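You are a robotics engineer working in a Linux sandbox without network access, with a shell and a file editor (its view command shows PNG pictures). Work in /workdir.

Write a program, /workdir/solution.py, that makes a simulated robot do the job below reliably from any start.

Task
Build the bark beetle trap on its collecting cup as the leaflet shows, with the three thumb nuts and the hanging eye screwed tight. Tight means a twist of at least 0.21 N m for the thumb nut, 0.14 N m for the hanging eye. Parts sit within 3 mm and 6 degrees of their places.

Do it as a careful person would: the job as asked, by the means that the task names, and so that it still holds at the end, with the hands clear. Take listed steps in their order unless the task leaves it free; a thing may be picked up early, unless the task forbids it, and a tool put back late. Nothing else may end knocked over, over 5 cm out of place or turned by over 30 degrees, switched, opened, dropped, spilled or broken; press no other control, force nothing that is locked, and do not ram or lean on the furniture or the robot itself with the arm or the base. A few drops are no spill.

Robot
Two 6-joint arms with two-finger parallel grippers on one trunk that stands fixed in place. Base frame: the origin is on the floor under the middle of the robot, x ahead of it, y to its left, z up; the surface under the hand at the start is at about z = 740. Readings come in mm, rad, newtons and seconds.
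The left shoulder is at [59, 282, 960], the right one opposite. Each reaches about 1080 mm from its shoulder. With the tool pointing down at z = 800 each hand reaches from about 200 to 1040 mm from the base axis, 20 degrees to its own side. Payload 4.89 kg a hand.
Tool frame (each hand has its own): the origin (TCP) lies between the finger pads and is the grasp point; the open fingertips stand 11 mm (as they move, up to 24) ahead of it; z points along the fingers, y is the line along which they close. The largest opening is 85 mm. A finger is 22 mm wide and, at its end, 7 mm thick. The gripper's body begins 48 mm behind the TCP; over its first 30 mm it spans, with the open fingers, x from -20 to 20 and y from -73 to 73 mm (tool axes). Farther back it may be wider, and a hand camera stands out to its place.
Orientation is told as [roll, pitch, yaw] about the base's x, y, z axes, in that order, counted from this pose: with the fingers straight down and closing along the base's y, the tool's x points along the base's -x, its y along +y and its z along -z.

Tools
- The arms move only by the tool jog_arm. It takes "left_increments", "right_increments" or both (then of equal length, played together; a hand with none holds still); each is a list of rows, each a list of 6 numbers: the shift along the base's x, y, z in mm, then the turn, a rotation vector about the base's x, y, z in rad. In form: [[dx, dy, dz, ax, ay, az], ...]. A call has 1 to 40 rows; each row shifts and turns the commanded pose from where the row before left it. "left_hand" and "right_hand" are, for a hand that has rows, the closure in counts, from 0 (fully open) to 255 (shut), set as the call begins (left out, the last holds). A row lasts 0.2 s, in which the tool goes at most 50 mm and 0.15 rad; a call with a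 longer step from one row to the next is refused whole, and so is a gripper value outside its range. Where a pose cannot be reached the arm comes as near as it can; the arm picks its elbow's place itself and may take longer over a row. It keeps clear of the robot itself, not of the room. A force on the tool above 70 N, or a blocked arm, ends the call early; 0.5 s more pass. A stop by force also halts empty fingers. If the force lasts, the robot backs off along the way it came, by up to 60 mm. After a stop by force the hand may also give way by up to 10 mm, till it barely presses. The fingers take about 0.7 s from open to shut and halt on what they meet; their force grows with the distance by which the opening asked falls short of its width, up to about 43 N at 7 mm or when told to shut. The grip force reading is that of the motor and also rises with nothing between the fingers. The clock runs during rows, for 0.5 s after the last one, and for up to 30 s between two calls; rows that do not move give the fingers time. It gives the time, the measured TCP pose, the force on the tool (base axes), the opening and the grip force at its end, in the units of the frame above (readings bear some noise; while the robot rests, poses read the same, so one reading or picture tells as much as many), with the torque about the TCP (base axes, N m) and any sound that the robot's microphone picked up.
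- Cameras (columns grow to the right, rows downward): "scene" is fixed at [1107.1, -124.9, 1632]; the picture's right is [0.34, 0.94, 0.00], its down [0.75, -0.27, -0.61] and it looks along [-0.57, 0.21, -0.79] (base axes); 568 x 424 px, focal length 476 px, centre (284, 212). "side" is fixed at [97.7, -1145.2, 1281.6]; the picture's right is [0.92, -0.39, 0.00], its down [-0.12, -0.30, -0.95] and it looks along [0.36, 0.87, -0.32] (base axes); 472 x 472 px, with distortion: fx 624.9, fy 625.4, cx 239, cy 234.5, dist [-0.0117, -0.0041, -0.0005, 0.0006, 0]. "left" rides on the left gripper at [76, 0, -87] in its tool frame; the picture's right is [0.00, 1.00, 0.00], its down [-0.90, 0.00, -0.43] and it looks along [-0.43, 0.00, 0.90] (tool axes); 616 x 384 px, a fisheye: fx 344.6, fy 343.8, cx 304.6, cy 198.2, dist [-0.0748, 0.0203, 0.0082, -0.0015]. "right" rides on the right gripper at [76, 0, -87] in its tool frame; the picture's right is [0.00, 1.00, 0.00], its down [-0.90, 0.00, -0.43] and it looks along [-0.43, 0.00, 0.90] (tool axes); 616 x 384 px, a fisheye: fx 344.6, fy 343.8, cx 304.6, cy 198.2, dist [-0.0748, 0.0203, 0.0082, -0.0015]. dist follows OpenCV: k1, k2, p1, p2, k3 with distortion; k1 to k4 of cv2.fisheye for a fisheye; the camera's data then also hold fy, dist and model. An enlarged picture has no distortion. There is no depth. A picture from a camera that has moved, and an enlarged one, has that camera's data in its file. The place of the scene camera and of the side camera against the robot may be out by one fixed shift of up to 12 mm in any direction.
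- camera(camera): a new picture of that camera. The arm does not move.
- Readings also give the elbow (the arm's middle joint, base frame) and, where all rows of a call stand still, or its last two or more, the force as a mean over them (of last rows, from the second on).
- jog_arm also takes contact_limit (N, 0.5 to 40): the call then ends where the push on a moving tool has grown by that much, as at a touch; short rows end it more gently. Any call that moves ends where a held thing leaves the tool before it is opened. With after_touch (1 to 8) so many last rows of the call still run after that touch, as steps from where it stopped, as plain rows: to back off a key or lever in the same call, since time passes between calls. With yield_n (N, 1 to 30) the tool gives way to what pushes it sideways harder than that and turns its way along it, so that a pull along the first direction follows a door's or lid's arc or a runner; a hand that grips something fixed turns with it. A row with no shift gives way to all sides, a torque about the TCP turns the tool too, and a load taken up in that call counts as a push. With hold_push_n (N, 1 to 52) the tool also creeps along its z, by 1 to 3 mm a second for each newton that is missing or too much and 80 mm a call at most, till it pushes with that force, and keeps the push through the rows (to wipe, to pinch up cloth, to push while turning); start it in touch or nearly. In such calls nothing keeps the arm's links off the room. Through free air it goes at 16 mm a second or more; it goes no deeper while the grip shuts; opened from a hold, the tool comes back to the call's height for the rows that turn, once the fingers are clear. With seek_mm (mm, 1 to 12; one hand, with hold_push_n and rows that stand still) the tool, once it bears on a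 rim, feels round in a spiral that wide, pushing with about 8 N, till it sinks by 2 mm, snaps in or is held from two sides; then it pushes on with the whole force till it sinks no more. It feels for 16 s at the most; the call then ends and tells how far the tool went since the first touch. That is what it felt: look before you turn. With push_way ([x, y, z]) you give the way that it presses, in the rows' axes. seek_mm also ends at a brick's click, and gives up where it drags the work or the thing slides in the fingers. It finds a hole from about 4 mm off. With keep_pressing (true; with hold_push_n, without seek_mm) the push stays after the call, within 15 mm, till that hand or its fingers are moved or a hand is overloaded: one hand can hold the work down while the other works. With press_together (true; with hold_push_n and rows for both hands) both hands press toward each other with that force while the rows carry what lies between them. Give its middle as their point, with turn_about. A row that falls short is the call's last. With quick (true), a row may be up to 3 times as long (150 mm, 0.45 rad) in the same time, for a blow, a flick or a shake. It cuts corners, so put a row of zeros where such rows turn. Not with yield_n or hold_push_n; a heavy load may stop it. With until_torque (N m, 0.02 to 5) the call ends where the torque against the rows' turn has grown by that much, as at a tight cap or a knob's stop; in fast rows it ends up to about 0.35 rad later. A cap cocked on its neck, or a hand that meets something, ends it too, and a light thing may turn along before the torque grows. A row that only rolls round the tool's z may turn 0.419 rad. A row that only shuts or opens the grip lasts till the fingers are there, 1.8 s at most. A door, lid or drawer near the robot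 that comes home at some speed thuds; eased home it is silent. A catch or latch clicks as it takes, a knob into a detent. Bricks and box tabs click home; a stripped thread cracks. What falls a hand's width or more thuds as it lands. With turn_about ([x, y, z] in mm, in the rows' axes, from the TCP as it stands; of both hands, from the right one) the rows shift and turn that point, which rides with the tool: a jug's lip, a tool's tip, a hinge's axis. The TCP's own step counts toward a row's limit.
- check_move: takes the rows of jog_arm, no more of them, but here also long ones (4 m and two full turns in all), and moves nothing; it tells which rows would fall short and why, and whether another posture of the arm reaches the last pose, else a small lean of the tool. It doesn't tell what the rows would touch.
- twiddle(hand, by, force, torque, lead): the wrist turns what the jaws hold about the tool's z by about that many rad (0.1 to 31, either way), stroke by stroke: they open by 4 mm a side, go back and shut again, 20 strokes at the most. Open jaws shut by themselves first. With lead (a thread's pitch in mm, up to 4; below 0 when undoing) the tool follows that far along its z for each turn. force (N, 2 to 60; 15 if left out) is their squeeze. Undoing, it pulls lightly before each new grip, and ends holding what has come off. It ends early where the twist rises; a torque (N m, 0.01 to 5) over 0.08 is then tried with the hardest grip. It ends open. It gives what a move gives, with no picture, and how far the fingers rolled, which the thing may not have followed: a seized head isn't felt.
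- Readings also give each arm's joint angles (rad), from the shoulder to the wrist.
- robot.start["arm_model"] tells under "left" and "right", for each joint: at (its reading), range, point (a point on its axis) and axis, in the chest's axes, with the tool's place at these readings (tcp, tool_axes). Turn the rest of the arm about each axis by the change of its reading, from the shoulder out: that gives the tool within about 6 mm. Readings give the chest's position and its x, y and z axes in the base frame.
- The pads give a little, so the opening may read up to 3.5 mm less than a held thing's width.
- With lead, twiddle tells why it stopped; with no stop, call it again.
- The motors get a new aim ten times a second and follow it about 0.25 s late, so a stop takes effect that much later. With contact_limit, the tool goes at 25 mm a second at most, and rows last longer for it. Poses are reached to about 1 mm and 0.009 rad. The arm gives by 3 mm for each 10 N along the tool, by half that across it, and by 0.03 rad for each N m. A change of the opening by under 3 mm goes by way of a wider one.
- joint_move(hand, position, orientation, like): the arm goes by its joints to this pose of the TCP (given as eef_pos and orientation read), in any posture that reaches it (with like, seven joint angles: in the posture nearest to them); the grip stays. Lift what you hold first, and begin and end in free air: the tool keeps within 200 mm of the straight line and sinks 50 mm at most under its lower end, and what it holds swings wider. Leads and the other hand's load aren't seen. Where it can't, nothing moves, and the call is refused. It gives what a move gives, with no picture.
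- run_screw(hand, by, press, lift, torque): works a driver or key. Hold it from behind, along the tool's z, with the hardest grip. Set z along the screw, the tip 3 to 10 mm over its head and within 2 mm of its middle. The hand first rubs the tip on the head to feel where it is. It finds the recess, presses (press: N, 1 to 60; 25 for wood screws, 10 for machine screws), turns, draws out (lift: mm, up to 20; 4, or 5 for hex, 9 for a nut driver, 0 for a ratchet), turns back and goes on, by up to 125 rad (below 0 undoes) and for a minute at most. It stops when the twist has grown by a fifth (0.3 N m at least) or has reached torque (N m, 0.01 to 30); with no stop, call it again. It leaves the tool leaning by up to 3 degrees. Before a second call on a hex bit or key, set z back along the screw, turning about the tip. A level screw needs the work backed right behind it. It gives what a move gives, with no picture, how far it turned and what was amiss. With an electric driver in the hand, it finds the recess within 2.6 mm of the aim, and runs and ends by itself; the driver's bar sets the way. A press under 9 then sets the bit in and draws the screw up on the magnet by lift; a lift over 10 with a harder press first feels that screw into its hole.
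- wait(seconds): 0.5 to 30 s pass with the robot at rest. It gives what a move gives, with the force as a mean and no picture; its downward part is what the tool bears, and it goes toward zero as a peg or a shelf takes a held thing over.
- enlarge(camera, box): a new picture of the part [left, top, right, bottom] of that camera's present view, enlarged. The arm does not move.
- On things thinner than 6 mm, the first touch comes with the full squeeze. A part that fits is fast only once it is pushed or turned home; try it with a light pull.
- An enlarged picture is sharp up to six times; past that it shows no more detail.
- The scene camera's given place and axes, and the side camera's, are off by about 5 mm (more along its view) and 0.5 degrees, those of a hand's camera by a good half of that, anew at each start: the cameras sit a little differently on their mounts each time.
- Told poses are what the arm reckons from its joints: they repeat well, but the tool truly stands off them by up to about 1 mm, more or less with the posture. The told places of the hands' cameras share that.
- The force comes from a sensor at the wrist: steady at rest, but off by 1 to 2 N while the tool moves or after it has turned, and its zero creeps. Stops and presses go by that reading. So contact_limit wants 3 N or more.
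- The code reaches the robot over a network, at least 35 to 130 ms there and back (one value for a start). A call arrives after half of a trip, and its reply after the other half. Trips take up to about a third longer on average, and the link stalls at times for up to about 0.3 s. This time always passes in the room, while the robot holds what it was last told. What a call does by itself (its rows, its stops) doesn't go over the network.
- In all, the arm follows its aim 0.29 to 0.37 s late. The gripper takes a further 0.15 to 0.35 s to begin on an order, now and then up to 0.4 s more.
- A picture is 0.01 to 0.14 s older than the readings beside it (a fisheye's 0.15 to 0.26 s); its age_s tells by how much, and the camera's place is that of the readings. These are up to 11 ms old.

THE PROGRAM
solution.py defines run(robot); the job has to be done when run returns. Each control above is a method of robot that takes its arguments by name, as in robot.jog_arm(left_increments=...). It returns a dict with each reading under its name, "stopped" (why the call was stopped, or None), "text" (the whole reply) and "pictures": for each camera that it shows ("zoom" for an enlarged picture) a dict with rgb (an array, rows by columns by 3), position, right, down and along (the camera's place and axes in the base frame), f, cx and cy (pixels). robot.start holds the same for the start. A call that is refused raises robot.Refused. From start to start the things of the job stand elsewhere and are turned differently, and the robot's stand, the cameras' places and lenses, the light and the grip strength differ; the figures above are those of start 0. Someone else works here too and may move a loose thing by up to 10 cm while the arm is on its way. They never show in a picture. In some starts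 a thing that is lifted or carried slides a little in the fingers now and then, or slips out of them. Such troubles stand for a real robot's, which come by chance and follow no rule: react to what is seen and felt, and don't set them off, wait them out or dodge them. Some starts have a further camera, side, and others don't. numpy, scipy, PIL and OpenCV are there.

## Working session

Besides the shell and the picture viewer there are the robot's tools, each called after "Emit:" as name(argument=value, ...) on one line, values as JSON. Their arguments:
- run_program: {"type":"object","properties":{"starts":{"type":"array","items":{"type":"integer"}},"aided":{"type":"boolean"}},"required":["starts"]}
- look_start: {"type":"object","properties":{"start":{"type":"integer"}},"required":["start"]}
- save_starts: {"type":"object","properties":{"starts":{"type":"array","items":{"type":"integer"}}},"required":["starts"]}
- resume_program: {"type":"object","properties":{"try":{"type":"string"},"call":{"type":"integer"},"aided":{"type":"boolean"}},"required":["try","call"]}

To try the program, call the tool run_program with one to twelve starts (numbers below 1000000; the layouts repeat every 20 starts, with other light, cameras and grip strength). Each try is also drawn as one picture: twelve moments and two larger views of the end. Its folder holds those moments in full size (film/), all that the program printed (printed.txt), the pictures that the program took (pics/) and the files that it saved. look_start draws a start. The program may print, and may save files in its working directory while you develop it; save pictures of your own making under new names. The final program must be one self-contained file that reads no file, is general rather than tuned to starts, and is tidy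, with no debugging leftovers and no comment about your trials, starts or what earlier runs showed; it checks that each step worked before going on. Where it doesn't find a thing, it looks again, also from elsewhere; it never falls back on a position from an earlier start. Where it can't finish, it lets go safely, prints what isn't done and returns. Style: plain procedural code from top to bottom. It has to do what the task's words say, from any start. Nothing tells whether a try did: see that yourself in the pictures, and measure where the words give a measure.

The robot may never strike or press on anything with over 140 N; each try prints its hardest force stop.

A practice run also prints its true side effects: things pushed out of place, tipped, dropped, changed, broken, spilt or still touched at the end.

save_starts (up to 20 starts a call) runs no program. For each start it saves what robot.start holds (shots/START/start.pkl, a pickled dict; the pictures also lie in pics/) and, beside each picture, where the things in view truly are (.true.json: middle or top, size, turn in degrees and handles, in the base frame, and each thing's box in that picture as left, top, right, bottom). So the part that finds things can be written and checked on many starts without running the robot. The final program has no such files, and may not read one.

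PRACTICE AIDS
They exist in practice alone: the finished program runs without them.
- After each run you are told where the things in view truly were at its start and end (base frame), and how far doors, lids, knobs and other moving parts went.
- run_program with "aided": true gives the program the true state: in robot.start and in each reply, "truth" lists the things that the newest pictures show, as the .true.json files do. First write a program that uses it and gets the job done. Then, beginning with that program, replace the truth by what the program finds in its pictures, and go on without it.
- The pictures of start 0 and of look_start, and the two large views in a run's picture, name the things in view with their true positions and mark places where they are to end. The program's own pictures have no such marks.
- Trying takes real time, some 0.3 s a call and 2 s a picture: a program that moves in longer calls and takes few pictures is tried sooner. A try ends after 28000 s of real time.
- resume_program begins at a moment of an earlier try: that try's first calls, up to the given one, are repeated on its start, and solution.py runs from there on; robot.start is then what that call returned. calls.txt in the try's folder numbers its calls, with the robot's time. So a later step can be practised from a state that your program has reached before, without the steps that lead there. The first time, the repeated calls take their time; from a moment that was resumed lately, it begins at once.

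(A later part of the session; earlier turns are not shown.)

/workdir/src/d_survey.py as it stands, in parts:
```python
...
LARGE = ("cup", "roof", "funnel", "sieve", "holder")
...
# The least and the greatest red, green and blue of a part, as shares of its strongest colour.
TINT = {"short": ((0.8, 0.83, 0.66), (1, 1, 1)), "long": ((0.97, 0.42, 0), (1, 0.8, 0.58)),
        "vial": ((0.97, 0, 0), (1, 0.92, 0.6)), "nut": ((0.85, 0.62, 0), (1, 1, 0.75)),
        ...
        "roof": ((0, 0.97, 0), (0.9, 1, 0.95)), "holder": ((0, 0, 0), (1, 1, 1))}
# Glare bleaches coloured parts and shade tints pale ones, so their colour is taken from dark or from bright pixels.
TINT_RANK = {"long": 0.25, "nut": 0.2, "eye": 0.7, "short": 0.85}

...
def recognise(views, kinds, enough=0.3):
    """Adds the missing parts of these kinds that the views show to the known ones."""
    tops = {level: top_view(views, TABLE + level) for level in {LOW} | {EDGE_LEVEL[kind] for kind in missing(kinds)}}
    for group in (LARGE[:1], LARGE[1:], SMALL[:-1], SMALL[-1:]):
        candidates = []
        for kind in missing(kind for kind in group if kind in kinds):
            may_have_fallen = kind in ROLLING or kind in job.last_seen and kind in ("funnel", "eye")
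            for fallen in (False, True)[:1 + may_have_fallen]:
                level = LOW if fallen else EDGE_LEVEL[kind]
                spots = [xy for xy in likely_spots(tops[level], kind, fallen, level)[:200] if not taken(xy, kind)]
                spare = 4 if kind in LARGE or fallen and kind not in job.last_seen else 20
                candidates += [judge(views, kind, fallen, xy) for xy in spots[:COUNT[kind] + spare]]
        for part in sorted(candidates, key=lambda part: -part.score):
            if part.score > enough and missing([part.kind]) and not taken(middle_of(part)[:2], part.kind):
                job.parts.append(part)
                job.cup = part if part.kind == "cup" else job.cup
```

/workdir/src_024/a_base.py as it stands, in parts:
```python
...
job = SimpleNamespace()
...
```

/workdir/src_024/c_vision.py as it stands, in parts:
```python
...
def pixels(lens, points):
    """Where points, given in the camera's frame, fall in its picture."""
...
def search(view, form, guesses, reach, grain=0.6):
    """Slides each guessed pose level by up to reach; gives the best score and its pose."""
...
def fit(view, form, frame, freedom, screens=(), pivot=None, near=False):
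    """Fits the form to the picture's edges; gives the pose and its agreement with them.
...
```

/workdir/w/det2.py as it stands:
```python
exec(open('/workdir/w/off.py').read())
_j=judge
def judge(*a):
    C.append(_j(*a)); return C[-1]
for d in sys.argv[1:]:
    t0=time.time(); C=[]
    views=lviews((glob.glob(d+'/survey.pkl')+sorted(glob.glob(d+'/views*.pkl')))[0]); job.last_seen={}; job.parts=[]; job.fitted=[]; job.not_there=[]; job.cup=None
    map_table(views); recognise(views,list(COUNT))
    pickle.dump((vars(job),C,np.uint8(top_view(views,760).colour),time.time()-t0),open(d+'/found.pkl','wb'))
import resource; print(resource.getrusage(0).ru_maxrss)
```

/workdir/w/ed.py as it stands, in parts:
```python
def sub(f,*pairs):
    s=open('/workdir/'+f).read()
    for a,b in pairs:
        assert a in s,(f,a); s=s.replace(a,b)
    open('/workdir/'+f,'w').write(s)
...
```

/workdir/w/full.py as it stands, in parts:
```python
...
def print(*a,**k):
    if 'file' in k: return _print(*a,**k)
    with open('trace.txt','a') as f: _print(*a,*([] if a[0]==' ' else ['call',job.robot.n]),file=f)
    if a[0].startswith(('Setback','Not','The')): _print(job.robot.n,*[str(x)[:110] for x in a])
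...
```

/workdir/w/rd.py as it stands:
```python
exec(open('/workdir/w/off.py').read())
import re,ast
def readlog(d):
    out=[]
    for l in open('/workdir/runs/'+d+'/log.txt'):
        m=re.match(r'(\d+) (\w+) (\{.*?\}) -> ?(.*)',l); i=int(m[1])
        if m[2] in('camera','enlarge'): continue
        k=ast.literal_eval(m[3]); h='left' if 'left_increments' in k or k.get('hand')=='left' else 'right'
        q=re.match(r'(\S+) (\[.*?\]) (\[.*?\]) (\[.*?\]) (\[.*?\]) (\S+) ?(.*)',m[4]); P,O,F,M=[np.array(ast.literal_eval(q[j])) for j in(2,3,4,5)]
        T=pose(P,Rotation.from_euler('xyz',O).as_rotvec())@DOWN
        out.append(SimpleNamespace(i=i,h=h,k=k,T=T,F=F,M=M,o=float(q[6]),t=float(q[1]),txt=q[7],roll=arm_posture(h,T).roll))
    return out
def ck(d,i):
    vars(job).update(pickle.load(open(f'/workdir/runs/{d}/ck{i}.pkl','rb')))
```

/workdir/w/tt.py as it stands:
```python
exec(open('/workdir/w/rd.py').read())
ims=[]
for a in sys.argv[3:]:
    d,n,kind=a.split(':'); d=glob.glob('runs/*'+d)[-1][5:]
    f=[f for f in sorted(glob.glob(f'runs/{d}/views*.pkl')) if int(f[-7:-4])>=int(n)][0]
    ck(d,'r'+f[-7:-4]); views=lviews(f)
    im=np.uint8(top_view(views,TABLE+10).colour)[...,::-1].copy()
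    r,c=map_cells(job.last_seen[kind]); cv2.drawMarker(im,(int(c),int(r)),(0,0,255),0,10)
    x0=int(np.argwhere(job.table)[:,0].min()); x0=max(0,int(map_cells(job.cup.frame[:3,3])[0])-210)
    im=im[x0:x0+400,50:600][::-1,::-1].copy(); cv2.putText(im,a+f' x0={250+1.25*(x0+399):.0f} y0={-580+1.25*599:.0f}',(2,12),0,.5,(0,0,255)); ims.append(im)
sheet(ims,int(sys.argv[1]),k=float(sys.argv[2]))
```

View /workdir/w/b.png

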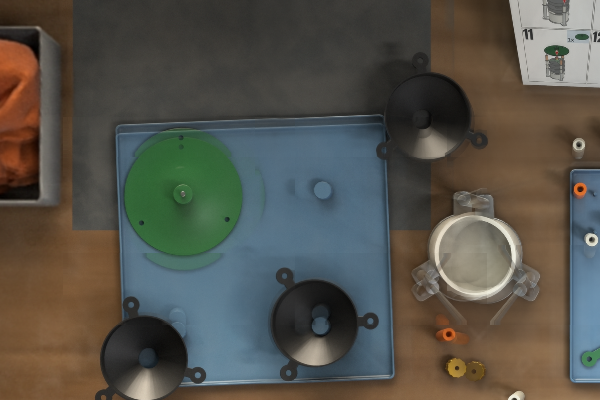

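View /workdir/w/a.png

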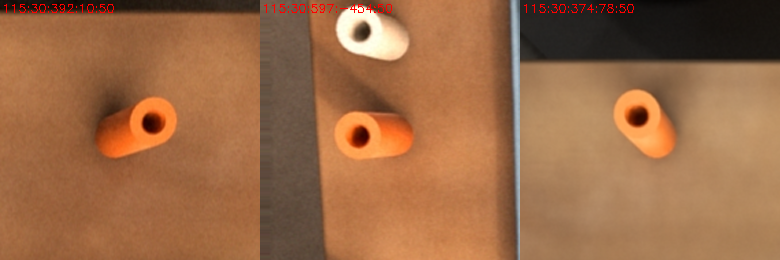

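```bash
cd /workdir && cat > /tmp/e.py <<'E'
exec(open('/workdir/w/ed.py').read())
sub('src/d_survey.py',('''# Glare bleaches coloured parts and shade tints pale ones, so their colour is taken from dark or from bright pixels.
TINT_RANK = {"long": 0.25, "nut": 0.2, "eye": 0.7, "short": 0.85}''','''# The rank of brightness at which a part's colour is taken: low where glare may bleach it.
TINT_RANK = {"short": 0.15, "long": 0.15, "nut": 0.2, "eye": 0.7}'''),
('''"short": ((0.8, 0.83, 0.66), (1, 1, 1)), "long": ((0.97, 0.42, 0), (1, 0.8, 0.58))''','''"short": ((0.78, 0.77, 0.58), (1, 1, 1)), "long": ((0.97, 0.36, 0), (1, 0.61, 0.42))'''),
("spare = 4 if kind in LARGE or fallen and kind not in job.last_seen else 20","spare = 4 if fallen and kind in LARGE else 20"))
E
python3 /tmp/e.py; echo runs/024_start{81,85,88,89,97,98} runs/025_start{105,106,107,112,115} runs/021_start{29,31} runs/023_start{69,74} runs/011_start4 > /tmp/dirs; (cat /tmp/dirs | xargs -n 8 -P 2 python3 w/det2.py) 2>&1 | tail -5; python3 w/det3.py .3 $(cat /tmp/dirs); bash w/build.sh w/spy.py w/full.py && python3 -c "import solution"
```

```text
316572
316720
1 47s cup .54 roo .73 fun .67 sie .72 hol .76 sho .78/.44 lon .79/.37 via .76/.49 nut .62/.36 eye .59/.41
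5 48s cup .58 roo .64/.31 fun .68 sie .60 hol .74 sho .51L/.44 lon .65/.38 via .70/.39 nut .58/.49 eye .57/.36
8 44s cup .58 roo .72 fun .73 sie .79 hol .72 sho .80/.40 lon .81/.35 via .80/.42 nut .71/.35 eye .60/.41
9 45s cup .57 roo .71/.31 fun .72 sie .68 hol .75 sho .79/.40 lon .81/.37 via .79/.51 nut .64/.40 eye .52/.35
17 42s cup .63 roo .66 fun .66 sie .64 hol .62 sho .56L/.39 lon .55/.38 via .84/.58 nut .62/.34 eye .61/.41
18 45s cup .64 roo .70 fun .65 sie .73 hol .73 sho .77/.37 lon .79/.34 via .82/.48 nut .59/.50 eye .55/.32
5 44s cup .59 roo .61 fun .61 sie .75 hol .70 sho .63L/.35 lon .83/.37 via .86/.38 nut .59/.34 eye .49
6 43s cup .56 roo .67 fun .66 sie .62 hol .76 sho .77/.31 lon .83/.31 via .66/.54 nut .68/.38 eye .63/.46
7 46s cup .58 roo .72 fun .58 sie .77 hol .73 sho .57/.32 lon .87 via .81/.62 nut .67/.36 eye .70/.39
12 48s cup .57 roo .65 fun .50 sie .78 hol .74 sho .87/.31 lon .83/.34 via .82/.65 nut .64/.37 eye .62/.42
15 40s cup .58 roo .63 fun .62 sie .50 hol .63 sho .60/.48 lon .76/.34 via .81/.45 nut .67/.38 eye .57/.35
9 47s cup .58 roo .66 fun .70 sie .76 hol .75 sho .74/.36 lon .80 via .68/.43 nut .68/.35 eye .47/.39
11 44s cup .69 roo .72 fun .67 sie .81 hol .72 sho .81/.40 lon .79/.39 via .78/.49 nut .67/.38 eye .49/.42
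9 53s cup .59 roo .66 fun .67 sie .76 hol .75 sho .75/.37 lon .83/.30 via .75/.44 nut .70/.39 eye .50
14 43s cup .52 roo .61 fun .62 sie .74 hol .73 sho .67/.35 lon .76/.32 via .71/.32 nut .71/.32 eye .56/.33
4 44s cup .53 roo .65 fun .62 sie .74 hol .71 sho .55/.44 lon .59 via .81/.48 nut .75/.33 eye .56/.37
```

Emit:
run_program(starts=[120,123,124,125,126,127,128,130,131,132,135,139])

```text
start 120: the program ran to its end; ended at 1322 s after 657 calls; force stops 0; side effects: none; picture: runs/026_start120/film.png
truly, at the start (base frame, mm): collecting cup middle [593.0, 102.0, 868.0], turned -85.0 degrees; trap funnel middle [469.0, 496.0, 772.0], turned -59.0 degrees; trap funnel middle [434.0, 286.0, 772.0], turned -1.0 degrees; trap funnel middle [642.0, 316.0, 772.0], turned -59.0 degrees; short spacer middle [373.0, -271.0, 760.0], turned -12.0 degrees; short spacer middle [533.0, -344.0, 760.0], turned -145.0 degrees; short spacer middle [700.0, -222.0, 760.0], turned 40.0 degrees; short spacer middle [718.0, 90.0, 760.0], turned -171.0 degrees; short spacer middle [385.0, -212.0, 760.0], turned -143.0 degrees; short spacer middle [697.0, -42.0, 760.0], turned 12.0 degrees; long spacer middle [650.0, -125.0, 769.0], turned 139.0 degrees; long spacer middle [471.0, 138.0, 765.0], turned -16.0 degrees; long spacer middle [651.0, -43.0, 769.0], turned 111.0 degrees; drain sieve middle [457.0, -243.0, 756.0], turned -90.0 degrees; lure holder middle [480.0, -93.0, 755.0], turned -90.0 degrees; lure vial middle [442.0, -347.0, 760.0], turned -11.0 degrees
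truly, at the end (base frame, mm): collecting cup middle [591.0, 103.0, 868.0], turned -85.0 degrees; trap funnel middle [588.0, 102.0, 894.0], turned -85.0 degrees; trap funnel middle [569.0, 111.0, 850.0], turned 35.0 degrees; trap funnel middle [589.0, 103.0, 806.0], turned -85.0 degrees; short spacer middle [536.0, 159.0, 898.0], turned 36.0 degrees; short spacer middle [546.0, 39.0, 898.0], turned -87.0 degrees; short spacer middle [547.0, 38.0, 854.0], turned 22.0 degrees; short spacer middle [646.0, 107.0, 854.0], turned -114.0 degrees; short spacer middle [646.0, 108.0, 898.0], turned -136.0 degrees; short spacer middle [536.0, 158.0, 854.0], turned 39.0 degrees; long spacer middle [547.0, 38.0, 951.0], turned 130.0 degrees; long spacer middle [646.0, 108.0, 951.0], turned 11.0 degrees; long spacer middle [536.0, 159.0, 951.0], turned 156.0 degrees; drain sieve middle [576.0, 101.0, 759.0], turned -95.0 degrees; lure holder middle [593.0, 104.0, 933.0], turned -85.0 degrees; lure vial middle [576.0, 102.0, 946.0], turned 33.0 degrees
277 The lure holder did not go on; lining it up again.
458 The thumb nut is tight at 0.31 N m.
530 The thumb nut is tight at 0.29 N m.
602 The thumb nut is tight at 0.32 N m.
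654 The hanging eye is tight at 0.22 N m.
656 The trap is built.

start 123: the program ran to its end; ended at 1455 s after 706 calls; force stops 0; side effects: none; picture: runs/026_start123/film.png
truly, at the start (base frame, mm): collecting cup middle [548.0, 10.0, 868.0], turned -91.0 degrees; trap funnel middle [467.0, 395.0, 772.0], turned -62.0 degrees; trap funnel middle [414.0, 185.0, 772.0], turned 101.0 degrees; trap funnel middle [630.0, 205.0, 772.0], turned -62.0 degrees; short spacer middle [356.0, -289.0, 760.0], turned 84.0 degrees; short spacer middle [702.0, -397.0, 760.0], turned 54.0 degrees; short spacer middle [524.0, -445.0, 760.0], turned 111.0 degrees; short spacer middle [689.0, -49.0, 760.0], turned -145.0 degrees; short spacer middle [563.0, -451.0, 760.0], turned -18.0 degrees; short spacer middle [689.0, -190.0, 760.0], turned -153.0 degrees; long spacer middle [438.0, 37.0, 765.0], turned -143.0 degrees; long spacer middle [604.0, -462.0, 765.0], turned -122.0 degrees; long spacer middle [392.0, -438.0, 765.0], turned 179.0 degrees; drain sieve middle [457.0, -343.0, 756.0], turned -90.0 degrees; lure holder middle [481.0, -193.0, 755.0], turned -90.0 degrees; lure vial middle [482.0, -440.0, 760.0], turned 58.0 degrees
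truly, at the end (base frame, mm): collecting cup middle [549.0, 10.0, 868.0], turned -92.0 degrees; trap funnel middle [545.0, 10.0, 894.0], turned -92.0 degrees; trap funnel middle [528.0, 21.0, 806.0], turned 28.0 degrees; trap funnel middle [546.0, 10.0, 850.0], turned -92.0 degrees; short spacer middle [603.0, 8.0, 854.0], turned 102.0 degrees; short spacer middle [501.0, 72.0, 898.0], turned 119.0 degrees; short spacer middle [497.0, -49.0, 898.0], turned 120.0 degrees; short spacer middle [501.0, 72.0, 854.0], turned -92.0 degrees; short spacer middle [603.0, 8.0, 898.0], turned 21.0 degrees; short spacer middle [497.0, -49.0, 854.0], turned -104.0 degrees; long spacer middle [501.0, 72.0, 951.0], turned -121.0 degrees; long spacer middle [604.0, 8.0, 951.0], turned -105.0 degrees; long spacer middle [497.0, -49.0, 951.0], turned -156.0 degrees; drain sieve middle [534.0, 11.0, 759.0], turned -82.0 degrees; lure holder middle [551.0, 10.0, 933.0], turned -92.0 degrees; lure vial middle [533.0, 11.0, 946.0], turned 107.0 degrees
460 The thumb nut is tight at 0.32 N m.
537 The thumb nut is tight at 0.33 N m.
547 Setback: the right arm did not get where it was sent (stopped in row 8 (right hand): the held thing left the t
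576 The thumb nut did not go on; lining it up again.
642 The thumb nut is tight at 0.31 N m.
703 The hanging eye is tight at 0.21 N m.
705 The trap is built.

start 124: the program ran to its end; ended at 1482 s after 736 calls; force stops 0; side effects: none; picture: runs/026_start124/film.png
truly, at the start (base frame, mm): collecting cup middle [791.0, 64.0, 868.0], turned -1.0 degrees; trap funnel middle [685.0, 467.0, 772.0], turned -63.0 degrees; trap funnel middle [675.0, 294.0, 772.0], turned -63.0 degrees; trap funnel middle [844.0, 274.0, 772.0], turned -63.0 degrees; short spacer middle [631.0, 27.0, 760.0], turned 123.0 degrees; short spacer middle [947.0, 147.0, 760.0], turned -150.0 degrees; short spacer middle [677.0, 74.0, 760.0], turned 5.0 degrees; short spacer middle [826.0, -225.0, 764.0], turned -180.0 degrees; short spacer middle [792.0, -295.0, 764.0], turned -39.0 degrees; short spacer middle [790.0, -242.0, 764.0], turned -127.0 degrees; long spacer middle [901.0, 25.0, 765.0], turned -90.0 degrees; long spacer middle [905.0, -261.0, 765.0], turned 96.0 degrees; long spacer middle [570.0, -365.0, 765.0], turned 175.0 degrees; drain sieve middle [657.0, -293.0, 756.0], turned -90.0 degrees; lure holder middle [681.0, -143.0, 755.0], turned -90.0 degrees; lure vial middle [736.0, -399.0, 760.0], turned 180.0 degrees
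truly, at the end (base frame, mm): collecting cup middle [687.0, 44.0, 868.0], turned -3.0 degrees; trap funnel middle [696.0, 23.0, 894.0], turned -124.0 degrees; trap funnel middle [696.0, 22.0, 806.0], turned -123.0 degrees; trap funnel middle [696.0, 22.0, 850.0], turned -123.0 degrees; short spacer middle [624.0, -3.0, 854.0], turned 109.0 degrees; short spacer middle [745.0, -10.0, 854.0], turned 147.0 degrees; short spacer middle [690.0, 98.0, 854.0], turned 11.0 degrees; short spacer middle [691.0, 98.0, 898.0], turned -154.0 degrees; short spacer middle [745.0, -9.0, 898.0], turned -101.0 degrees; short spacer middle [623.0, -3.0, 898.0], turned -88.0 degrees; long spacer middle [690.0, 99.0, 951.0], turned -120.0 degrees; long spacer middle [624.0, -2.0, 951.0], turned 130.0 degrees; long spacer middle [745.0, -10.0, 951.0], turned -147.0 degrees; drain sieve middle [687.0, 29.0, 759.0], turned -123.0 degrees; lure holder middle [701.0, 20.0, 933.0], turned -124.0 degrees; lure vial middle [686.0, 30.0, 946.0], turned -144.0 degrees
328 The lure holder did not go on; lining it up again.
335 The lure holder did not go on; lining it up again.
533 The thumb nut is tight at 0.32 N m.
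602 The thumb nut is tight at 0.28 N m.
681 The thumb nut is tight at 0.31 N m.
733 The hanging eye is tight at 0.23 N m.
735 The trap is built.

start 125: the program ran to its end; ended at 1438 s after 698 calls; force stops 0; side effects: none; picture: runs/026_start125/film.png
truly, at the start (base frame, mm): collecting cup middle [681.0, -19.0, 868.0], turned 3.0 degrees; trap funnel middle [634.0, 405.0, 772.0], turned -65.0 degrees; trap funnel middle [620.0, 233.0, 772.0], turned -65.0 degrees; trap funnel middle [788.0, 209.0, 772.0], turned -65.0 degrees; short spacer middle [811.0, 11.0, 760.0], turned -154.0 degrees; short spacer middle [710.0, -301.0, 764.0], turned 119.0 degrees; short spacer middle [535.0, 45.0, 760.0], turned -26.0 degrees; short spacer middle [516.0, -169.0, 760.0], turned -110.0 degrees; short spacer middle [859.0, -376.0, 760.0], turned -37.0 degrees; short spacer middle [518.0, -345.0, 747.0], turned 87.0 degrees; long spacer middle [513.0, -227.0, 765.0], turned -45.0 degrees; long spacer middle [885.0, 49.0, 765.0], turned 58.0 degrees; long spacer middle [692.0, -433.0, 765.0], turned 166.0 degrees; drain sieve middle [607.0, -343.0, 756.0], turned -90.0 degrees; lure holder middle [631.0, -193.0, 755.0], turned -90.0 degrees; lure vial middle [535.0, -73.0, 760.0], turned -87.0 degrees
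truly, at the end (base frame, mm): collecting cup middle [682.0, -20.0, 868.0], turned 2.0 degrees; trap funnel middle [693.0, -42.0, 894.0], turned -118.0 degrees; trap funnel middle [694.0, -41.0, 850.0], turned -118.0 degrees; trap funnel middle [693.0, -41.0, 806.0], turned -119.0 degrees; short spacer middle [680.0, 33.0, 854.0], turned -98.0 degrees; short spacer middle [680.0, 34.0, 898.0], turned 123.0 degrees; short spacer middle [624.0, -73.0, 854.0], turned -13.0 degrees; short spacer middle [744.0, -69.0, 854.0], turned -137.0 degrees; short spacer middle [623.0, -73.0, 898.0], turned 9.0 degrees; short spacer middle [744.0, -70.0, 898.0], turned 99.0 degrees; long spacer middle [623.0, -72.0, 951.0], turned -31.0 degrees; long spacer middle [680.0, 35.0, 951.0], turned 51.0 degrees; long spacer middle [744.0, -69.0, 951.0], turned -154.0 degrees; drain sieve middle [682.0, -35.0, 759.0], turned -109.0 degrees; lure holder middle [698.0, -44.0, 933.0], turned -118.0 degrees; lure vial middle [682.0, -36.0, 946.0], turned -78.0 degrees
468 The thumb nut is tight at 0.31 N m.
548 The thumb nut is tight at 0.31 N m.
639 The thumb nut is tight at 0.32 N m.
695 The hanging eye is tight at 0.21 N m.
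697 The trap is built.

start 126: the program ran to its end; ended at 1503 s after 892 calls; force stops 0; side effects: none; picture: runs/026_start126/film.png
truly, at the start (base frame, mm): collecting cup middle [583.0, 49.0, 868.0], turned -76.0 degrees; trap funnel middle [490.0, 460.0, 772.0], turned -59.0 degrees; trap funnel middle [442.0, 276.0, 772.0], turned 5.0 degrees; trap funnel middle [715.0, 245.0, 772.0], turned -7.0 degrees; short spacer middle [708.0, -66.0, 760.0], turned -47.0 degrees; short spacer middle [710.0, -123.0, 760.0], turned 175.0 degrees; short spacer middle [694.0, -11.0, 760.0], turned -5.0 degrees; short spacer middle [583.0, -269.0, 764.0], turned -36.0 degrees; short spacer middle [656.0, -182.0, 764.0], turned -108.0 degrees; short spacer middle [618.0, -75.0, 764.0], turned 100.0 degrees; long spacer middle [601.0, -337.0, 769.0], turned -143.0 degrees; long spacer middle [702.0, -356.0, 765.0], turned -81.0 degrees; long spacer middle [383.0, -119.0, 765.0], turned -12.0 degrees; drain sieve middle [442.0, -287.0, 756.0], turned -81.0 degrees; lure holder middle [481.0, -143.0, 755.0], turned -90.0 degrees; lure vial middle [420.0, 78.0, 760.0], turned -28.0 degrees
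truly, at the end (base frame, mm): collecting cup middle [583.0, 51.0, 868.0], turned -78.0 degrees; trap funnel middle [579.0, 51.0, 894.0], turned -78.0 degrees; trap funnel middle [559.0, 57.0, 850.0], turned 43.0 degrees; trap funnel middle [580.0, 50.0, 806.0], turned -77.0 degrees; short spacer middle [547.0, -19.0, 854.0], turned -39.0 degrees; short spacer middle [636.0, 62.0, 898.0], turned 128.0 degrees; short spacer middle [521.0, 100.0, 854.0], turned -19.0 degrees; short spacer middle [547.0, -19.0, 898.0], turned -2.0 degrees; short spacer middle [520.0, 100.0, 898.0], turned -90.0 degrees; short spacer middle [636.0, 62.0, 854.0], turned 53.0 degrees; long spacer middle [520.0, 100.0, 951.0], turned -121.0 degrees; long spacer middle [546.0, -19.0, 951.0], turned -53.0 degrees; long spacer middle [636.0, 63.0, 951.0], turned -29.0 degrees; drain sieve middle [568.0, 48.0, 759.0], turned -68.0 degrees; lure holder middle [584.0, 51.0, 933.0], turned -78.0 degrees; lure vial middle [567.0, 48.0, 946.0], turned -11.0 degrees
100 The funnel did not go on; lining it up again.
286 The lure holder did not go on; lining it up again.
392 The roof did not go on; lining it up again.
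467 The thumb nut is tight at 0.29 N m.
537 The thumb nut is tight at 0.29 N m.
542 Setback: the thumb nut is not where it was.
595 Setback: the thumb nut is not where it was.
645 Setback: no thumb nut is to be seen.
694 Setback: no thumb nut is to be seen.
743 Setback: no thumb nut is to be seen.
792 Setback: no thumb nut is to be seen.
841 Setback: no thumb nut is to be seen.
890 Setback: no thumb nut is to be seen.
890 Not done: thumb nut, hanging eye.

start 127: the program ran to its end; ended at 1810 s after 941 calls; force stops 0; side effects: none; picture: runs/026_start127/film.png
truly, at the start (base frame, mm): collecting cup middle [531.0, 17.0, 868.0], turned -15.0 degrees; trap funnel middle [472.0, 401.0, 772.0], turned -60.0 degrees; trap funnel middle [403.0, 206.0, 772.0], turned 165.0 degrees; trap funnel middle [667.0, 211.0, 772.0], turned 93.0 degrees; short spacer middle [626.0, -203.0, 764.0], turned 85.0 degrees; short spacer middle [694.0, -247.0, 760.0], turned -130.0 degrees; short spacer middle [669.0, 7.0, 760.0], turned -9.0 degrees; short spacer middle [539.0, -454.0, 760.0], turned -25.0 degrees; short spacer middle [603.0, -289.0, 764.0], turned -95.0 degrees; short spacer middle [578.0, -417.0, 760.0], turned 64.0 degrees; long spacer middle [732.0, 88.0, 765.0], turned -169.0 degrees; long spacer middle [374.0, -396.0, 765.0], turned 70.0 degrees; long spacer middle [635.0, -92.0, 765.0], turned 114.0 degrees; drain sieve middle [457.0, -343.0, 756.0], turned -90.0 degrees; lure holder middle [481.0, -193.0, 755.0], turned -90.0 degrees; lure vial middle [676.0, -463.0, 760.0], turned -113.0 degrees
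truly, at the end (base frame, mm): collecting cup middle [530.0, 15.0, 868.0], turned -16.0 degrees; trap funnel middle [534.0, -8.0, 894.0], turned -136.0 degrees; trap funnel middle [515.0, -2.0, 806.0], turned 104.0 degrees; trap funnel middle [514.0, -2.0, 850.0], turned 104.0 degrees; short spacer middle [458.0, -17.0, 854.0], turned 59.0 degrees; short spacer middle [574.0, -50.0, 854.0], turned -92.0 degrees; short spacer middle [545.0, 68.0, 854.0], turned 14.0 degrees; short spacer middle [575.0, -50.0, 898.0], turned -17.0 degrees; short spacer middle [545.0, 67.0, 898.0], turned -43.0 degrees; short spacer middle [458.0, -16.0, 898.0], turned 84.0 degrees; long spacer middle [457.0, -17.0, 951.0], turned 164.0 degrees; long spacer middle [575.0, -50.0, 951.0], turned 104.0 degrees; long spacer middle [545.0, 68.0, 951.0], turned 123.0 degrees; drain sieve middle [524.0, 2.0, 759.0], turned -96.0 degrees; lure holder middle [530.0, 18.0, 933.0], turned -16.0 degrees; lure vial middle [525.0, 1.0, 946.0], turned -65.0 degrees
70 Setback: the hand met something beside the drain sieve.
477 The thumb nut is tight at 0.30 N m.
565 The thumb nut is tight at 0.29 N m.
640 The thumb nut is tight at 0.31 N m.
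650 Setback: the right arm did not get where it was sent (stopped in row 10 (right hand): the held thing left the 
704 Setback: the hanging eye is not where it was.
720 Setback: the hanging eye is not where it was.
735 Setback: the hanging eye is not where it was.
786 Setback: the hanging eye is not where it was.
838 Setback: the hanging eye is not where it was.
890 Setback: the hanging eye is not where it was.
939 Setback: no hanging eye is to be seen.
939 Not done: hanging eye.

start 128: the program ran to its end; ended at 1401 s after 726 calls; force stops 0; side effects: none; picture: runs/026_start128/film.png
truly, at the start (base frame, mm): collecting cup middle [555.0, 18.0, 868.0], turned -8.0 degrees; trap funnel middle [576.0, 407.0, 772.0], turned -62.0 degrees; trap funnel middle [569.0, 234.0, 772.0], turned -62.0 degrees; trap funnel middle [738.0, 217.0, 772.0], turned -62.0 degrees; short spacer middle [720.0, 32.0, 760.0], turned -122.0 degrees; short spacer middle [643.0, -393.0, 764.0], turned 64.0 degrees; short spacer middle [679.0, -447.0, 760.0], turned -172.0 degrees; short spacer middle [690.0, -212.0, 764.0], turned -127.0 degrees; short spacer middle [713.0, -27.0, 760.0], turned 173.0 degrees; short spacer middle [797.0, -447.0, 760.0], turned 113.0 degrees; long spacer middle [459.0, -181.0, 765.0], turned -166.0 degrees; long spacer middle [534.0, -88.0, 765.0], turned 161.0 degrees; long spacer middle [728.0, -432.0, 765.0], turned -179.0 degrees; drain sieve middle [557.0, -343.0, 756.0], turned -90.0 degrees; lure holder middle [581.0, -193.0, 755.0], turned -90.0 degrees; lure vial middle [780.0, -28.0, 760.0], turned -166.0 degrees
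truly, at the end (base frame, mm): collecting cup middle [556.0, 16.0, 868.0], turned -13.0 degrees; trap funnel middle [561.0, -8.0, 894.0], turned -134.0 degrees; trap funnel middle [561.0, -8.0, 806.0], turned -133.0 degrees; trap funnel middle [561.0, -8.0, 850.0], turned -134.0 degrees; short spacer middle [486.0, -19.0, 854.0], turned -178.0 degrees; short spacer middle [569.0, 69.0, 898.0], turned 64.0 degrees; short spacer middle [485.0, -19.0, 898.0], turned -114.0 degrees; short spacer middle [602.0, -47.0, 854.0], turned -131.0 degrees; short spacer middle [569.0, 69.0, 854.0], turned -133.0 degrees; short spacer middle [603.0, -47.0, 898.0], turned -171.0 degrees; long spacer middle [485.0, -18.0, 951.0], turned -163.0 degrees; long spacer middle [569.0, 70.0, 951.0], turned 91.0 degrees; long spacer middle [603.0, -46.0, 951.0], turned -149.0 degrees; drain sieve middle [552.0, 0.0, 759.0], turned -5.0 degrees; lure holder middle [565.0, -11.0, 933.0], turned -134.0 degrees; lure vial middle [553.0, 1.0, 946.0], turned -153.0 degrees
279 The lure holder did not go on; lining it up again.
481 The thumb nut is tight at 0.29 N m.
556 The thumb nut is tight at 0.31 N m.
662 The thumb nut is tight at 0.29 N m.
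723 The hanging eye is tight at 0.23 N m.
725 The trap is built.

start 130: the program ran to its end; ended at 1758 s after 908 calls; force stops 0; side effects: none; picture: runs/026_start130/film.png
truly, at the start (base frame, mm): collecting cup middle [641.0, 10.0, 868.0], turned -89.0 degrees; trap funnel middle [476.0, 424.0, 772.0], turned -78.0 degrees; trap funnel middle [536.0, 220.0, 772.0], turned -52.0 degrees; trap funnel middle [721.0, 208.0, 772.0], turned 97.0 degrees; short spacer middle [576.0, -268.0, 764.0], turned 152.0 degrees; short spacer middle [495.0, -35.0, 760.0], turned 123.0 degrees; short spacer middle [763.0, 4.0, 760.0], turned -50.0 degrees; short spacer middle [539.0, 49.0, 760.0], turned 150.0 degrees; short spacer middle [737.0, -183.0, 760.0], turned 64.0 degrees; short spacer middle [411.0, -220.0, 760.0], turned 64.0 degrees; long spacer middle [753.0, -77.0, 765.0], turned -179.0 degrees; long spacer middle [477.0, -446.0, 765.0], turned 40.0 degrees; long spacer middle [759.0, -449.0, 765.0], turned 151.0 degrees; drain sieve middle [507.0, -343.0, 756.0], turned -90.0 degrees; lure holder middle [530.0, -193.0, 755.0], turned -90.0 degrees; lure vial middle [426.0, -164.0, 760.0], turned -129.0 degrees
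truly, at the end (base frame, mm): collecting cup middle [642.0, 12.0, 868.0], turned -90.0 degrees; trap funnel middle [638.0, 12.0, 894.0], turned -90.0 degrees; trap funnel middle [639.0, 12.0, 806.0], turned -90.0 degrees; trap funnel middle [619.0, 2.0, 850.0], turned 150.0 degrees; short spacer middle [591.0, 73.0, 898.0], turned -168.0 degrees; short spacer middle [590.0, -48.0, 854.0], turned 104.0 degrees; short spacer middle [592.0, 72.0, 854.0], turned 54.0 degrees; short spacer middle [696.0, 11.0, 854.0], turned 124.0 degrees; short spacer middle [696.0, 12.0, 898.0], turned 112.0 degrees; short spacer middle [591.0, -48.0, 898.0], turned 80.0 degrees; long spacer middle [696.0, 11.0, 951.0], turned 158.0 degrees; long spacer middle [591.0, -48.0, 951.0], turned 63.0 degrees; long spacer middle [592.0, 73.0, 951.0], turned -143.0 degrees; drain sieve middle [626.0, 12.0, 759.0], turned -81.0 degrees; lure holder middle [643.0, 12.0, 933.0], turned -91.0 degrees; lure vial middle [626.0, 13.0, 946.0], turned -115.0 degrees
259 The funnel did not go on; lining it up again.
404 The thumb nut did not go on; lining it up again.
481 The thumb nut is tight at 0.31 N m.
582 The thumb nut is tight at 0.33 N m.
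691 The thumb nut is tight at 0.33 N m.
701 Setback: the right arm did not get where it was sent (stopped in row 10 (right hand): the held thing left the 
735 Setback: the hanging eye needs another grip.
742 Setback: the hanging eye is not where it was.
752 Setback: the hanging eye is not seen on its thread.
905 The hanging eye is tight at 0.25 N m.
907 The trap is built.

start 131: the program ran to its end; ended at 1353 s after 642 calls; force stops 0; side effects: none; picture: runs/026_start131/film.png
truly, at the start (base frame, mm): collecting cup middle [524.0, -18.0, 868.0], turned -178.0 degrees; trap funnel middle [474.0, 451.0, 772.0], turned 25.0 degrees; trap funnel middle [532.0, 226.0, 772.0], turned -60.0 degrees; trap funnel middle [702.0, 216.0, 772.0], turned -60.0 degrees; short spacer middle [421.0, -120.0, 760.0], turned 69.0 degrees; short spacer middle [604.0, -417.0, 760.0], turned 33.0 degrees; short spacer middle [434.0, -294.0, 760.0], turned -23.0 degrees; short spacer middle [714.0, -326.0, 764.0], turned -126.0 degrees; short spacer middle [713.0, -158.0, 764.0], turned -41.0 degrees; short spacer middle [641.0, -154.0, 764.0], turned -16.0 degrees; long spacer middle [490.0, 80.0, 765.0], turned 70.0 degrees; long spacer middle [714.0, 64.0, 765.0], turned -132.0 degrees; long spacer middle [490.0, -441.0, 765.0], turned -1.0 degrees; drain sieve middle [507.0, -343.0, 756.0], turned -90.0 degrees; lure holder middle [529.0, -184.0, 755.0], turned -5.0 degrees; lure vial middle [756.0, -92.0, 760.0], turned 131.0 degrees
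truly, at the end (base frame, mm): collecting cup middle [525.0, -18.0, 868.0], turned 180.0 degrees; trap funnel middle [535.0, 3.0, 894.0], turned -60.0 degrees; trap funnel middle [535.0, 4.0, 806.0], turned -60.0 degrees; trap funnel middle [536.0, 3.0, 850.0], turned -60.0 degrees; short spacer middle [585.0, 33.0, 854.0], turned 116.0 degrees; short spacer middle [525.0, -73.0, 898.0], turned 55.0 degrees; short spacer middle [585.0, 32.0, 898.0], turned 7.0 degrees; short spacer middle [464.0, 33.0, 898.0], turned -131.0 degrees; short spacer middle [525.0, -73.0, 854.0], turned -77.0 degrees; short spacer middle [464.0, 32.0, 854.0], turned 30.0 degrees; long spacer middle [586.0, 32.0, 951.0], turned 127.0 degrees; long spacer middle [465.0, 32.0, 951.0], turned -143.0 degrees; long spacer middle [525.0, -72.0, 951.0], turned 53.0 degrees; drain sieve middle [526.0, -2.0, 759.0], turned -50.0 degrees; lure holder middle [510.0, 6.0, 933.0], turned 60.0 degrees; lure vial middle [525.0, -2.0, 946.0], turned 142.0 degrees
449 The thumb nut is tight at 0.29 N m.
466 The thumb nut did not go on; lining it up again.
526 The thumb nut is tight at 0.29 N m.
588 The thumb nut is tight at 0.30 N m.
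639 The hanging eye is tight at 0.21 N m.
641 The trap is built.

start 132: the program ran to its end; ended at 2014 s after 1096 calls; force stops 0; side effects: none; picture: runs/026_start132/film.png
truly, at the start (base frame, mm): collecting cup middle [573.0, 14.0, 868.0], turned -88.0 degrees; trap funnel middle [416.0, 438.0, 772.0], turned 44.0 degrees; trap funnel middle [480.0, 222.0, 772.0], turned -58.0 degrees; trap funnel middle [741.0, 75.0, 768.0], turned -82.0 degrees; short spacer middle [708.0, -332.0, 760.0], turned 124.0 degrees; short spacer middle [375.0, -33.0, 760.0], turned 131.0 degrees; short spacer middle [699.0, -117.0, 760.0], turned -86.0 degrees; short spacer middle [578.0, -133.0, 764.0], turned 127.0 degrees; short spacer middle [533.0, -457.0, 760.0], turned 109.0 degrees; short spacer middle [592.0, -170.0, 764.0], turned 125.0 degrees; long spacer middle [642.0, -118.0, 769.0], turned -100.0 degrees; long spacer middle [457.0, 45.0, 765.0], turned 30.0 degrees; long spacer middle [449.0, -416.0, 765.0], turned -63.0 degrees; drain sieve middle [457.0, -343.0, 756.0], turned -90.0 degrees; lure holder middle [481.0, -193.0, 755.0], turned -90.0 degrees; lure vial middle [709.0, -163.0, 760.0], turned -175.0 degrees
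truly, at the end (base frame, mm): collecting cup middle [572.0, 14.0, 868.0], turned -89.0 degrees; trap funnel middle [550.0, 24.0, 894.0], turned 31.0 degrees; trap funnel middle [569.0, 14.0, 850.0], turned -89.0 degrees; trap funnel middle [569.0, 14.0, 806.0], turned -89.0 degrees; short spacer middle [520.0, 74.0, 898.0], turned 135.0 degrees; short spacer middle [522.0, -48.0, 854.0], turned 111.0 degrees; short spacer middle [626.0, 15.0, 898.0], turned -38.0 degrees; short spacer middle [626.0, 15.0, 854.0], turned 80.0 degrees; short spacer middle [523.0, -48.0, 898.0], turned 128.0 degrees; short spacer middle [520.0, 73.0, 854.0], turned 126.0 degrees; long spacer middle [521.0, 74.0, 951.0], turned -58.0 degrees; long spacer middle [627.0, 15.0, 951.0], turned 72.0 degrees; long spacer middle [523.0, -48.0, 951.0], turned -22.0 degrees; drain sieve middle [556.0, 13.0, 759.0], turned -80.0 degrees; lure holder middle [574.0, 14.0, 933.0], turned -89.0 degrees; lure vial middle [557.0, 14.0, 946.0], turned -155.0 degrees
387 Setback: the fingers did not shut on the roof.
395 Setback: the roof is not where it was.
540 The thumb nut is tight at 0.34 N m.
650 The thumb nut is tight at 0.30 N m.
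667 The thumb nut did not go on; lining it up again.
755 The thumb nut is tight at 0.32 N m.
765 Setback: the right arm did not get where it was sent (stopped in row 10 (right hand): the held thing left the 
783 Setback: the hanging eye is not where it was.
836 Setback: the hanging eye is not where it was.
888 Setback: the hanging eye is not where it was.
941 Setback: the hanging eye is not where it was.
993 Setback: the hanging eye is not where it was.
1042 Setback: no hanging eye is to be seen.
1093 Setback: the hanging eye needs another grip.
1093 Not done: hanging eye.

start 135: the program ran to its end; ended at 1540 s after 865 calls; force stops 0; side effects: none; picture: runs/026_start135/film.png
truly, at the start (base frame, mm): collecting cup middle [529.0, 31.0, 868.0], turned 21.0 degrees; trap funnel middle [483.0, 429.0, 772.0], turned -53.0 degrees; trap funnel middle [504.0, 257.0, 772.0], turned -53.0 degrees; trap funnel middle [673.0, 268.0, 772.0], turned -53.0 degrees; short spacer middle [708.0, -105.0, 760.0], turned -142.0 degrees; short spacer middle [667.0, -467.0, 760.0], turned -31.0 degrees; short spacer middle [561.0, -454.0, 760.0], turned 165.0 degrees; short spacer middle [708.0, 7.0, 760.0], turned 13.0 degrees; short spacer middle [367.0, -163.0, 760.0], turned 68.0 degrees; short spacer middle [708.0, -194.0, 760.0], turned 49.0 degrees; long spacer middle [392.0, 9.0, 765.0], turned -163.0 degrees; long spacer middle [597.0, -454.0, 765.0], turned -177.0 degrees; long spacer middle [374.0, 78.0, 765.0], turned -6.0 degrees; drain sieve middle [457.0, -343.0, 756.0], turned -90.0 degrees; lure holder middle [481.0, -193.0, 755.0], turned -90.0 degrees; lure vial middle [366.0, -351.0, 760.0], turned -74.0 degrees
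truly, at the end (base frame, mm): collecting cup middle [529.0, 32.0, 868.0], turned 21.0 degrees; trap funnel middle [546.0, 15.0, 894.0], turned -99.0 degrees; trap funnel middle [546.0, 16.0, 806.0], turned -99.0 degrees; trap funnel middle [547.0, 15.0, 850.0], turned -99.0 degrees; short spacer middle [491.0, -37.0, 854.0], turned -120.0 degrees; short spacer middle [603.0, 7.0, 898.0], turned -6.0 degrees; short spacer middle [491.0, -37.0, 898.0], turned -119.0 degrees; short spacer middle [509.0, 82.0, 854.0], turned 12.0 degrees; short spacer middle [604.0, 7.0, 854.0], turned 69.0 degrees; short spacer middle [510.0, 83.0, 898.0], turned 84.0 degrees; long spacer middle [509.0, 83.0, 951.0], turned -152.0 degrees; long spacer middle [603.0, 7.0, 951.0], turned -107.0 degrees; long spacer middle [490.0, -37.0, 951.0], turned 14.0 degrees; drain sieve middle [536.0, 17.0, 759.0], turned -90.0 degrees; lure holder middle [551.0, 15.0, 933.0], turned -99.0 degrees; lure vial middle [533.0, 18.0, 946.0], turned -28.0 degrees
486 The thumb nut is tight at 0.28 N m.
615 The thumb nut is tight at 0.31 N m.
735 The thumb nut is tight at 0.29 N m.
862 The hanging eye is tight at 0.23 N m.
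864 The trap is built.

start 139: the program ran to its end; ended at 1293 s after 664 calls; force stops 0; side effects: none; picture: runs/026_start139/film.png
truly, at the start (base frame, mm): collecting cup middle [637.0, 16.0, 868.0], turned -92.0 degrees; trap funnel middle [498.0, 456.0, 772.0], turned -64.0 degrees; trap funnel middle [531.0, 229.0, 772.0], turned -63.0 degrees; trap funnel middle [701.0, 210.0, 772.0], turned -63.0 degrees; short spacer middle [412.0, -217.0, 760.0], turned 37.0 degrees; short spacer middle [448.0, 13.0, 760.0], turned 82.0 degrees; short spacer middle [745.0, -440.0, 760.0], turned -144.0 degrees; short spacer middle [628.0, -92.0, 760.0], turned 86.0 degrees; short spacer middle [578.0, -372.0, 764.0], turned -127.0 degrees; short spacer middle [483.0, -419.0, 760.0], turned 3.0 degrees; long spacer middle [588.0, -415.0, 765.0], turned 92.0 degrees; long spacer middle [737.0, -31.0, 765.0], turned -129.0 degrees; long spacer middle [653.0, -358.0, 769.0], turned 47.0 degrees; drain sieve middle [507.0, -343.0, 756.0], turned -90.0 degrees; lure holder middle [531.0, -193.0, 755.0], turned -90.0 degrees; lure vial middle [461.0, 67.0, 760.0], turned -71.0 degrees
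truly, at the end (base frame, mm): collecting cup middle [634.0, 14.0, 868.0], turned -95.0 degrees; trap funnel middle [630.0, 15.0, 894.0], turned -95.0 degrees; trap funnel middle [630.0, 15.0, 850.0], turned -94.0 degrees; trap funnel middle [630.0, 14.0, 806.0], turned -95.0 degrees; short spacer middle [687.0, 10.0, 854.0], turned 29.0 degrees; short spacer middle [579.0, -42.0, 854.0], turned 85.0 degrees; short spacer middle [687.0, 10.0, 898.0], turned -107.0 degrees; short spacer middle [588.0, 79.0, 854.0], turned 16.0 degrees; short spacer middle [588.0, 79.0, 898.0], turned -29.0 degrees; short spacer middle [579.0, -42.0, 898.0], turned 43.0 degrees; long spacer middle [687.0, 10.0, 951.0], turned 102.0 degrees; long spacer middle [588.0, 79.0, 951.0], turned 111.0 degrees; long spacer middle [578.0, -42.0, 951.0], turned 57.0 degrees; drain sieve middle [618.0, 15.0, 759.0], turned -86.0 degrees; lure holder middle [635.0, 14.0, 933.0], turned -95.0 degrees; lure vial middle [617.0, 15.0, 946.0], turned -62.0 degrees
457 The thumb nut is tight at 0.31 N m.
528 The thumb nut is tight at 0.30 N m.
545 The thumb nut did not go on; lining it up again.
609 The thumb nut is tight at 0.29 N m.
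661 The hanging eye is tight at 0.21 N m.
663 The trap is built.
```

```bash
cd /workdir; cat > w/ev.py <<'E'
import re,sys,glob
for a in sys.argv[1:]:
    s,f,t,k=a.split(':'); print('==',a)
    for l in open(sorted(glob.glob(f'/workdir/runs/*{s}'))[-1]+'/trace.txt'):
        m=re.search(r'call (\d+)|fit(\d+)',l)
        if m and int(f)<=int(m[1] or m[2])<=int(t):
            if l.startswith('found'): print('F'+m[1],*re.findall(k+r'\S+',l)[-3:],end='; ')
            elif 'locate' in l or 'centre_on' in l or 'seated' in l: print(m[2],l.split()[0][-6:-3],l.split()[1],end='; ')
            elif 'Setb' in l: print(l[13:50].strip(),end='; ')
    print()
E
python3 w/ev.py 126:0:65:nut 126:538:650:nut 127:640:900:eye 130:690:760:eye 132:755:1100:eye; python3 w/tt.py 2 1 126:590:nut 127:695:eye 132:830:eye 126:640:nut
```

```text
== 126:0:65:nut
F37; 041 loc 0.71; 045 loc 0.74; 049 loc 0.70; 054 loc 0.70; 058 loc 0.70; 062 loc 0.73; F63 nut(611,-164)0.84 nut(556,-369)0.75 nut(470,-392)0.71; 
== 126:538:650:nut
542 loc 0.10; 542 loc 0.10; thumb nut is not where it was. call 5; 550 d_p 0.15; F556; F592; F592 nut(818,651)0.32; 595 loc 0.09; 595 loc 0.10; thumb nut is not where it was. call 5; 603 d_p 0.17; F609; F645; F645; humb nut is to be seen. call 645; 
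== 127:640:900:eye
645 loc 0.94; right arm did not get where it was se; 658 d_p 0.22; F665; F701; F701 eye(618,705)0.40; 704 loc 0.28; 704 loc 0.14; hanging eye is not where it was. call; 711 d_p 0.22; F717 eye(630,591)0.42; 720 loc 0.57; 720 loc 0.25; hanging eye is not where it was. call; 726 d_p 0.28; F732 eye(624,634)0.46; 735 loc 0.36; 735 loc 0.29; hanging eye is not where it was. call; 741 d_p 0.33; F747; F783; F783 eye(630,615)0.35; 786 loc 0.48; 786 loc 0.28; hanging eye is not where it was. call; 793 d_p 0.34; F799; F835; F835 eye(630,591)0.34; 838 loc 0.53; 838 loc 0.29; hanging eye is not where it was. call; 845 d_p 0.22; F851; F887; F887 eye(623,705)0.37; 890 loc 0.35; 890 loc 0.27; hanging eye is not where it was. call; 897 d_p 0.33; 
== 130:690:760:eye
696 loc 0.93; right arm did not get where it was se; 709 d_p 0.43; F716 eye~1.78(655,-297)0.48; 719 loc 0.77; 735 loc 0.70; hanging eye needs another grip. call; 742 loc 0.58; 742 loc 0.42; hanging eye is not where it was. call; 749 d_p 0.50; 752 tre 0.33; 752 tre 0.34; hanging eye is not seen on its thread; 757 d_p 0.46; 
== 132:755:1100:eye
760 loc 0.92; right arm did not get where it was se; 773 d_p 0.31; F780 eye~1.57(383,-192)0.43; 783 loc 0.40; 783 loc 0.37; hanging eye is not where it was. call; 790 d_p 0.27; F797; F833; F833 eye(622,614)0.40; 836 loc 0.37; 836 loc 0.17; hanging eye is not where it was. call; 843 d_p 0.31; F849; F885; F885 eye~1.57(382,-192)0.32; 888 loc 0.48; 888 loc 0.31; hanging eye is not where it was. call; 895 d_p 0.31; F902; F938 eye(630,595)0.42; F938; 941 loc 0.44; 941 loc 0.29; hanging eye is not where it was. call; 948 d_p 0.30; F954; F990; F990 eye(626,627)0.34; 993 loc 0.49; 993 loc 0.27; hanging eye is not where it was. call; 1000 d_p 0.31; F1006; F1042; F1042; anging eye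 is to be seen. call 1042; 1048 d_p 0.28; F1054; F1090; F1090 eye(388,-210)0.31; 1093 loc 0.31; 1093 loc 0.66; hanging eye needs another grip. call; 
```

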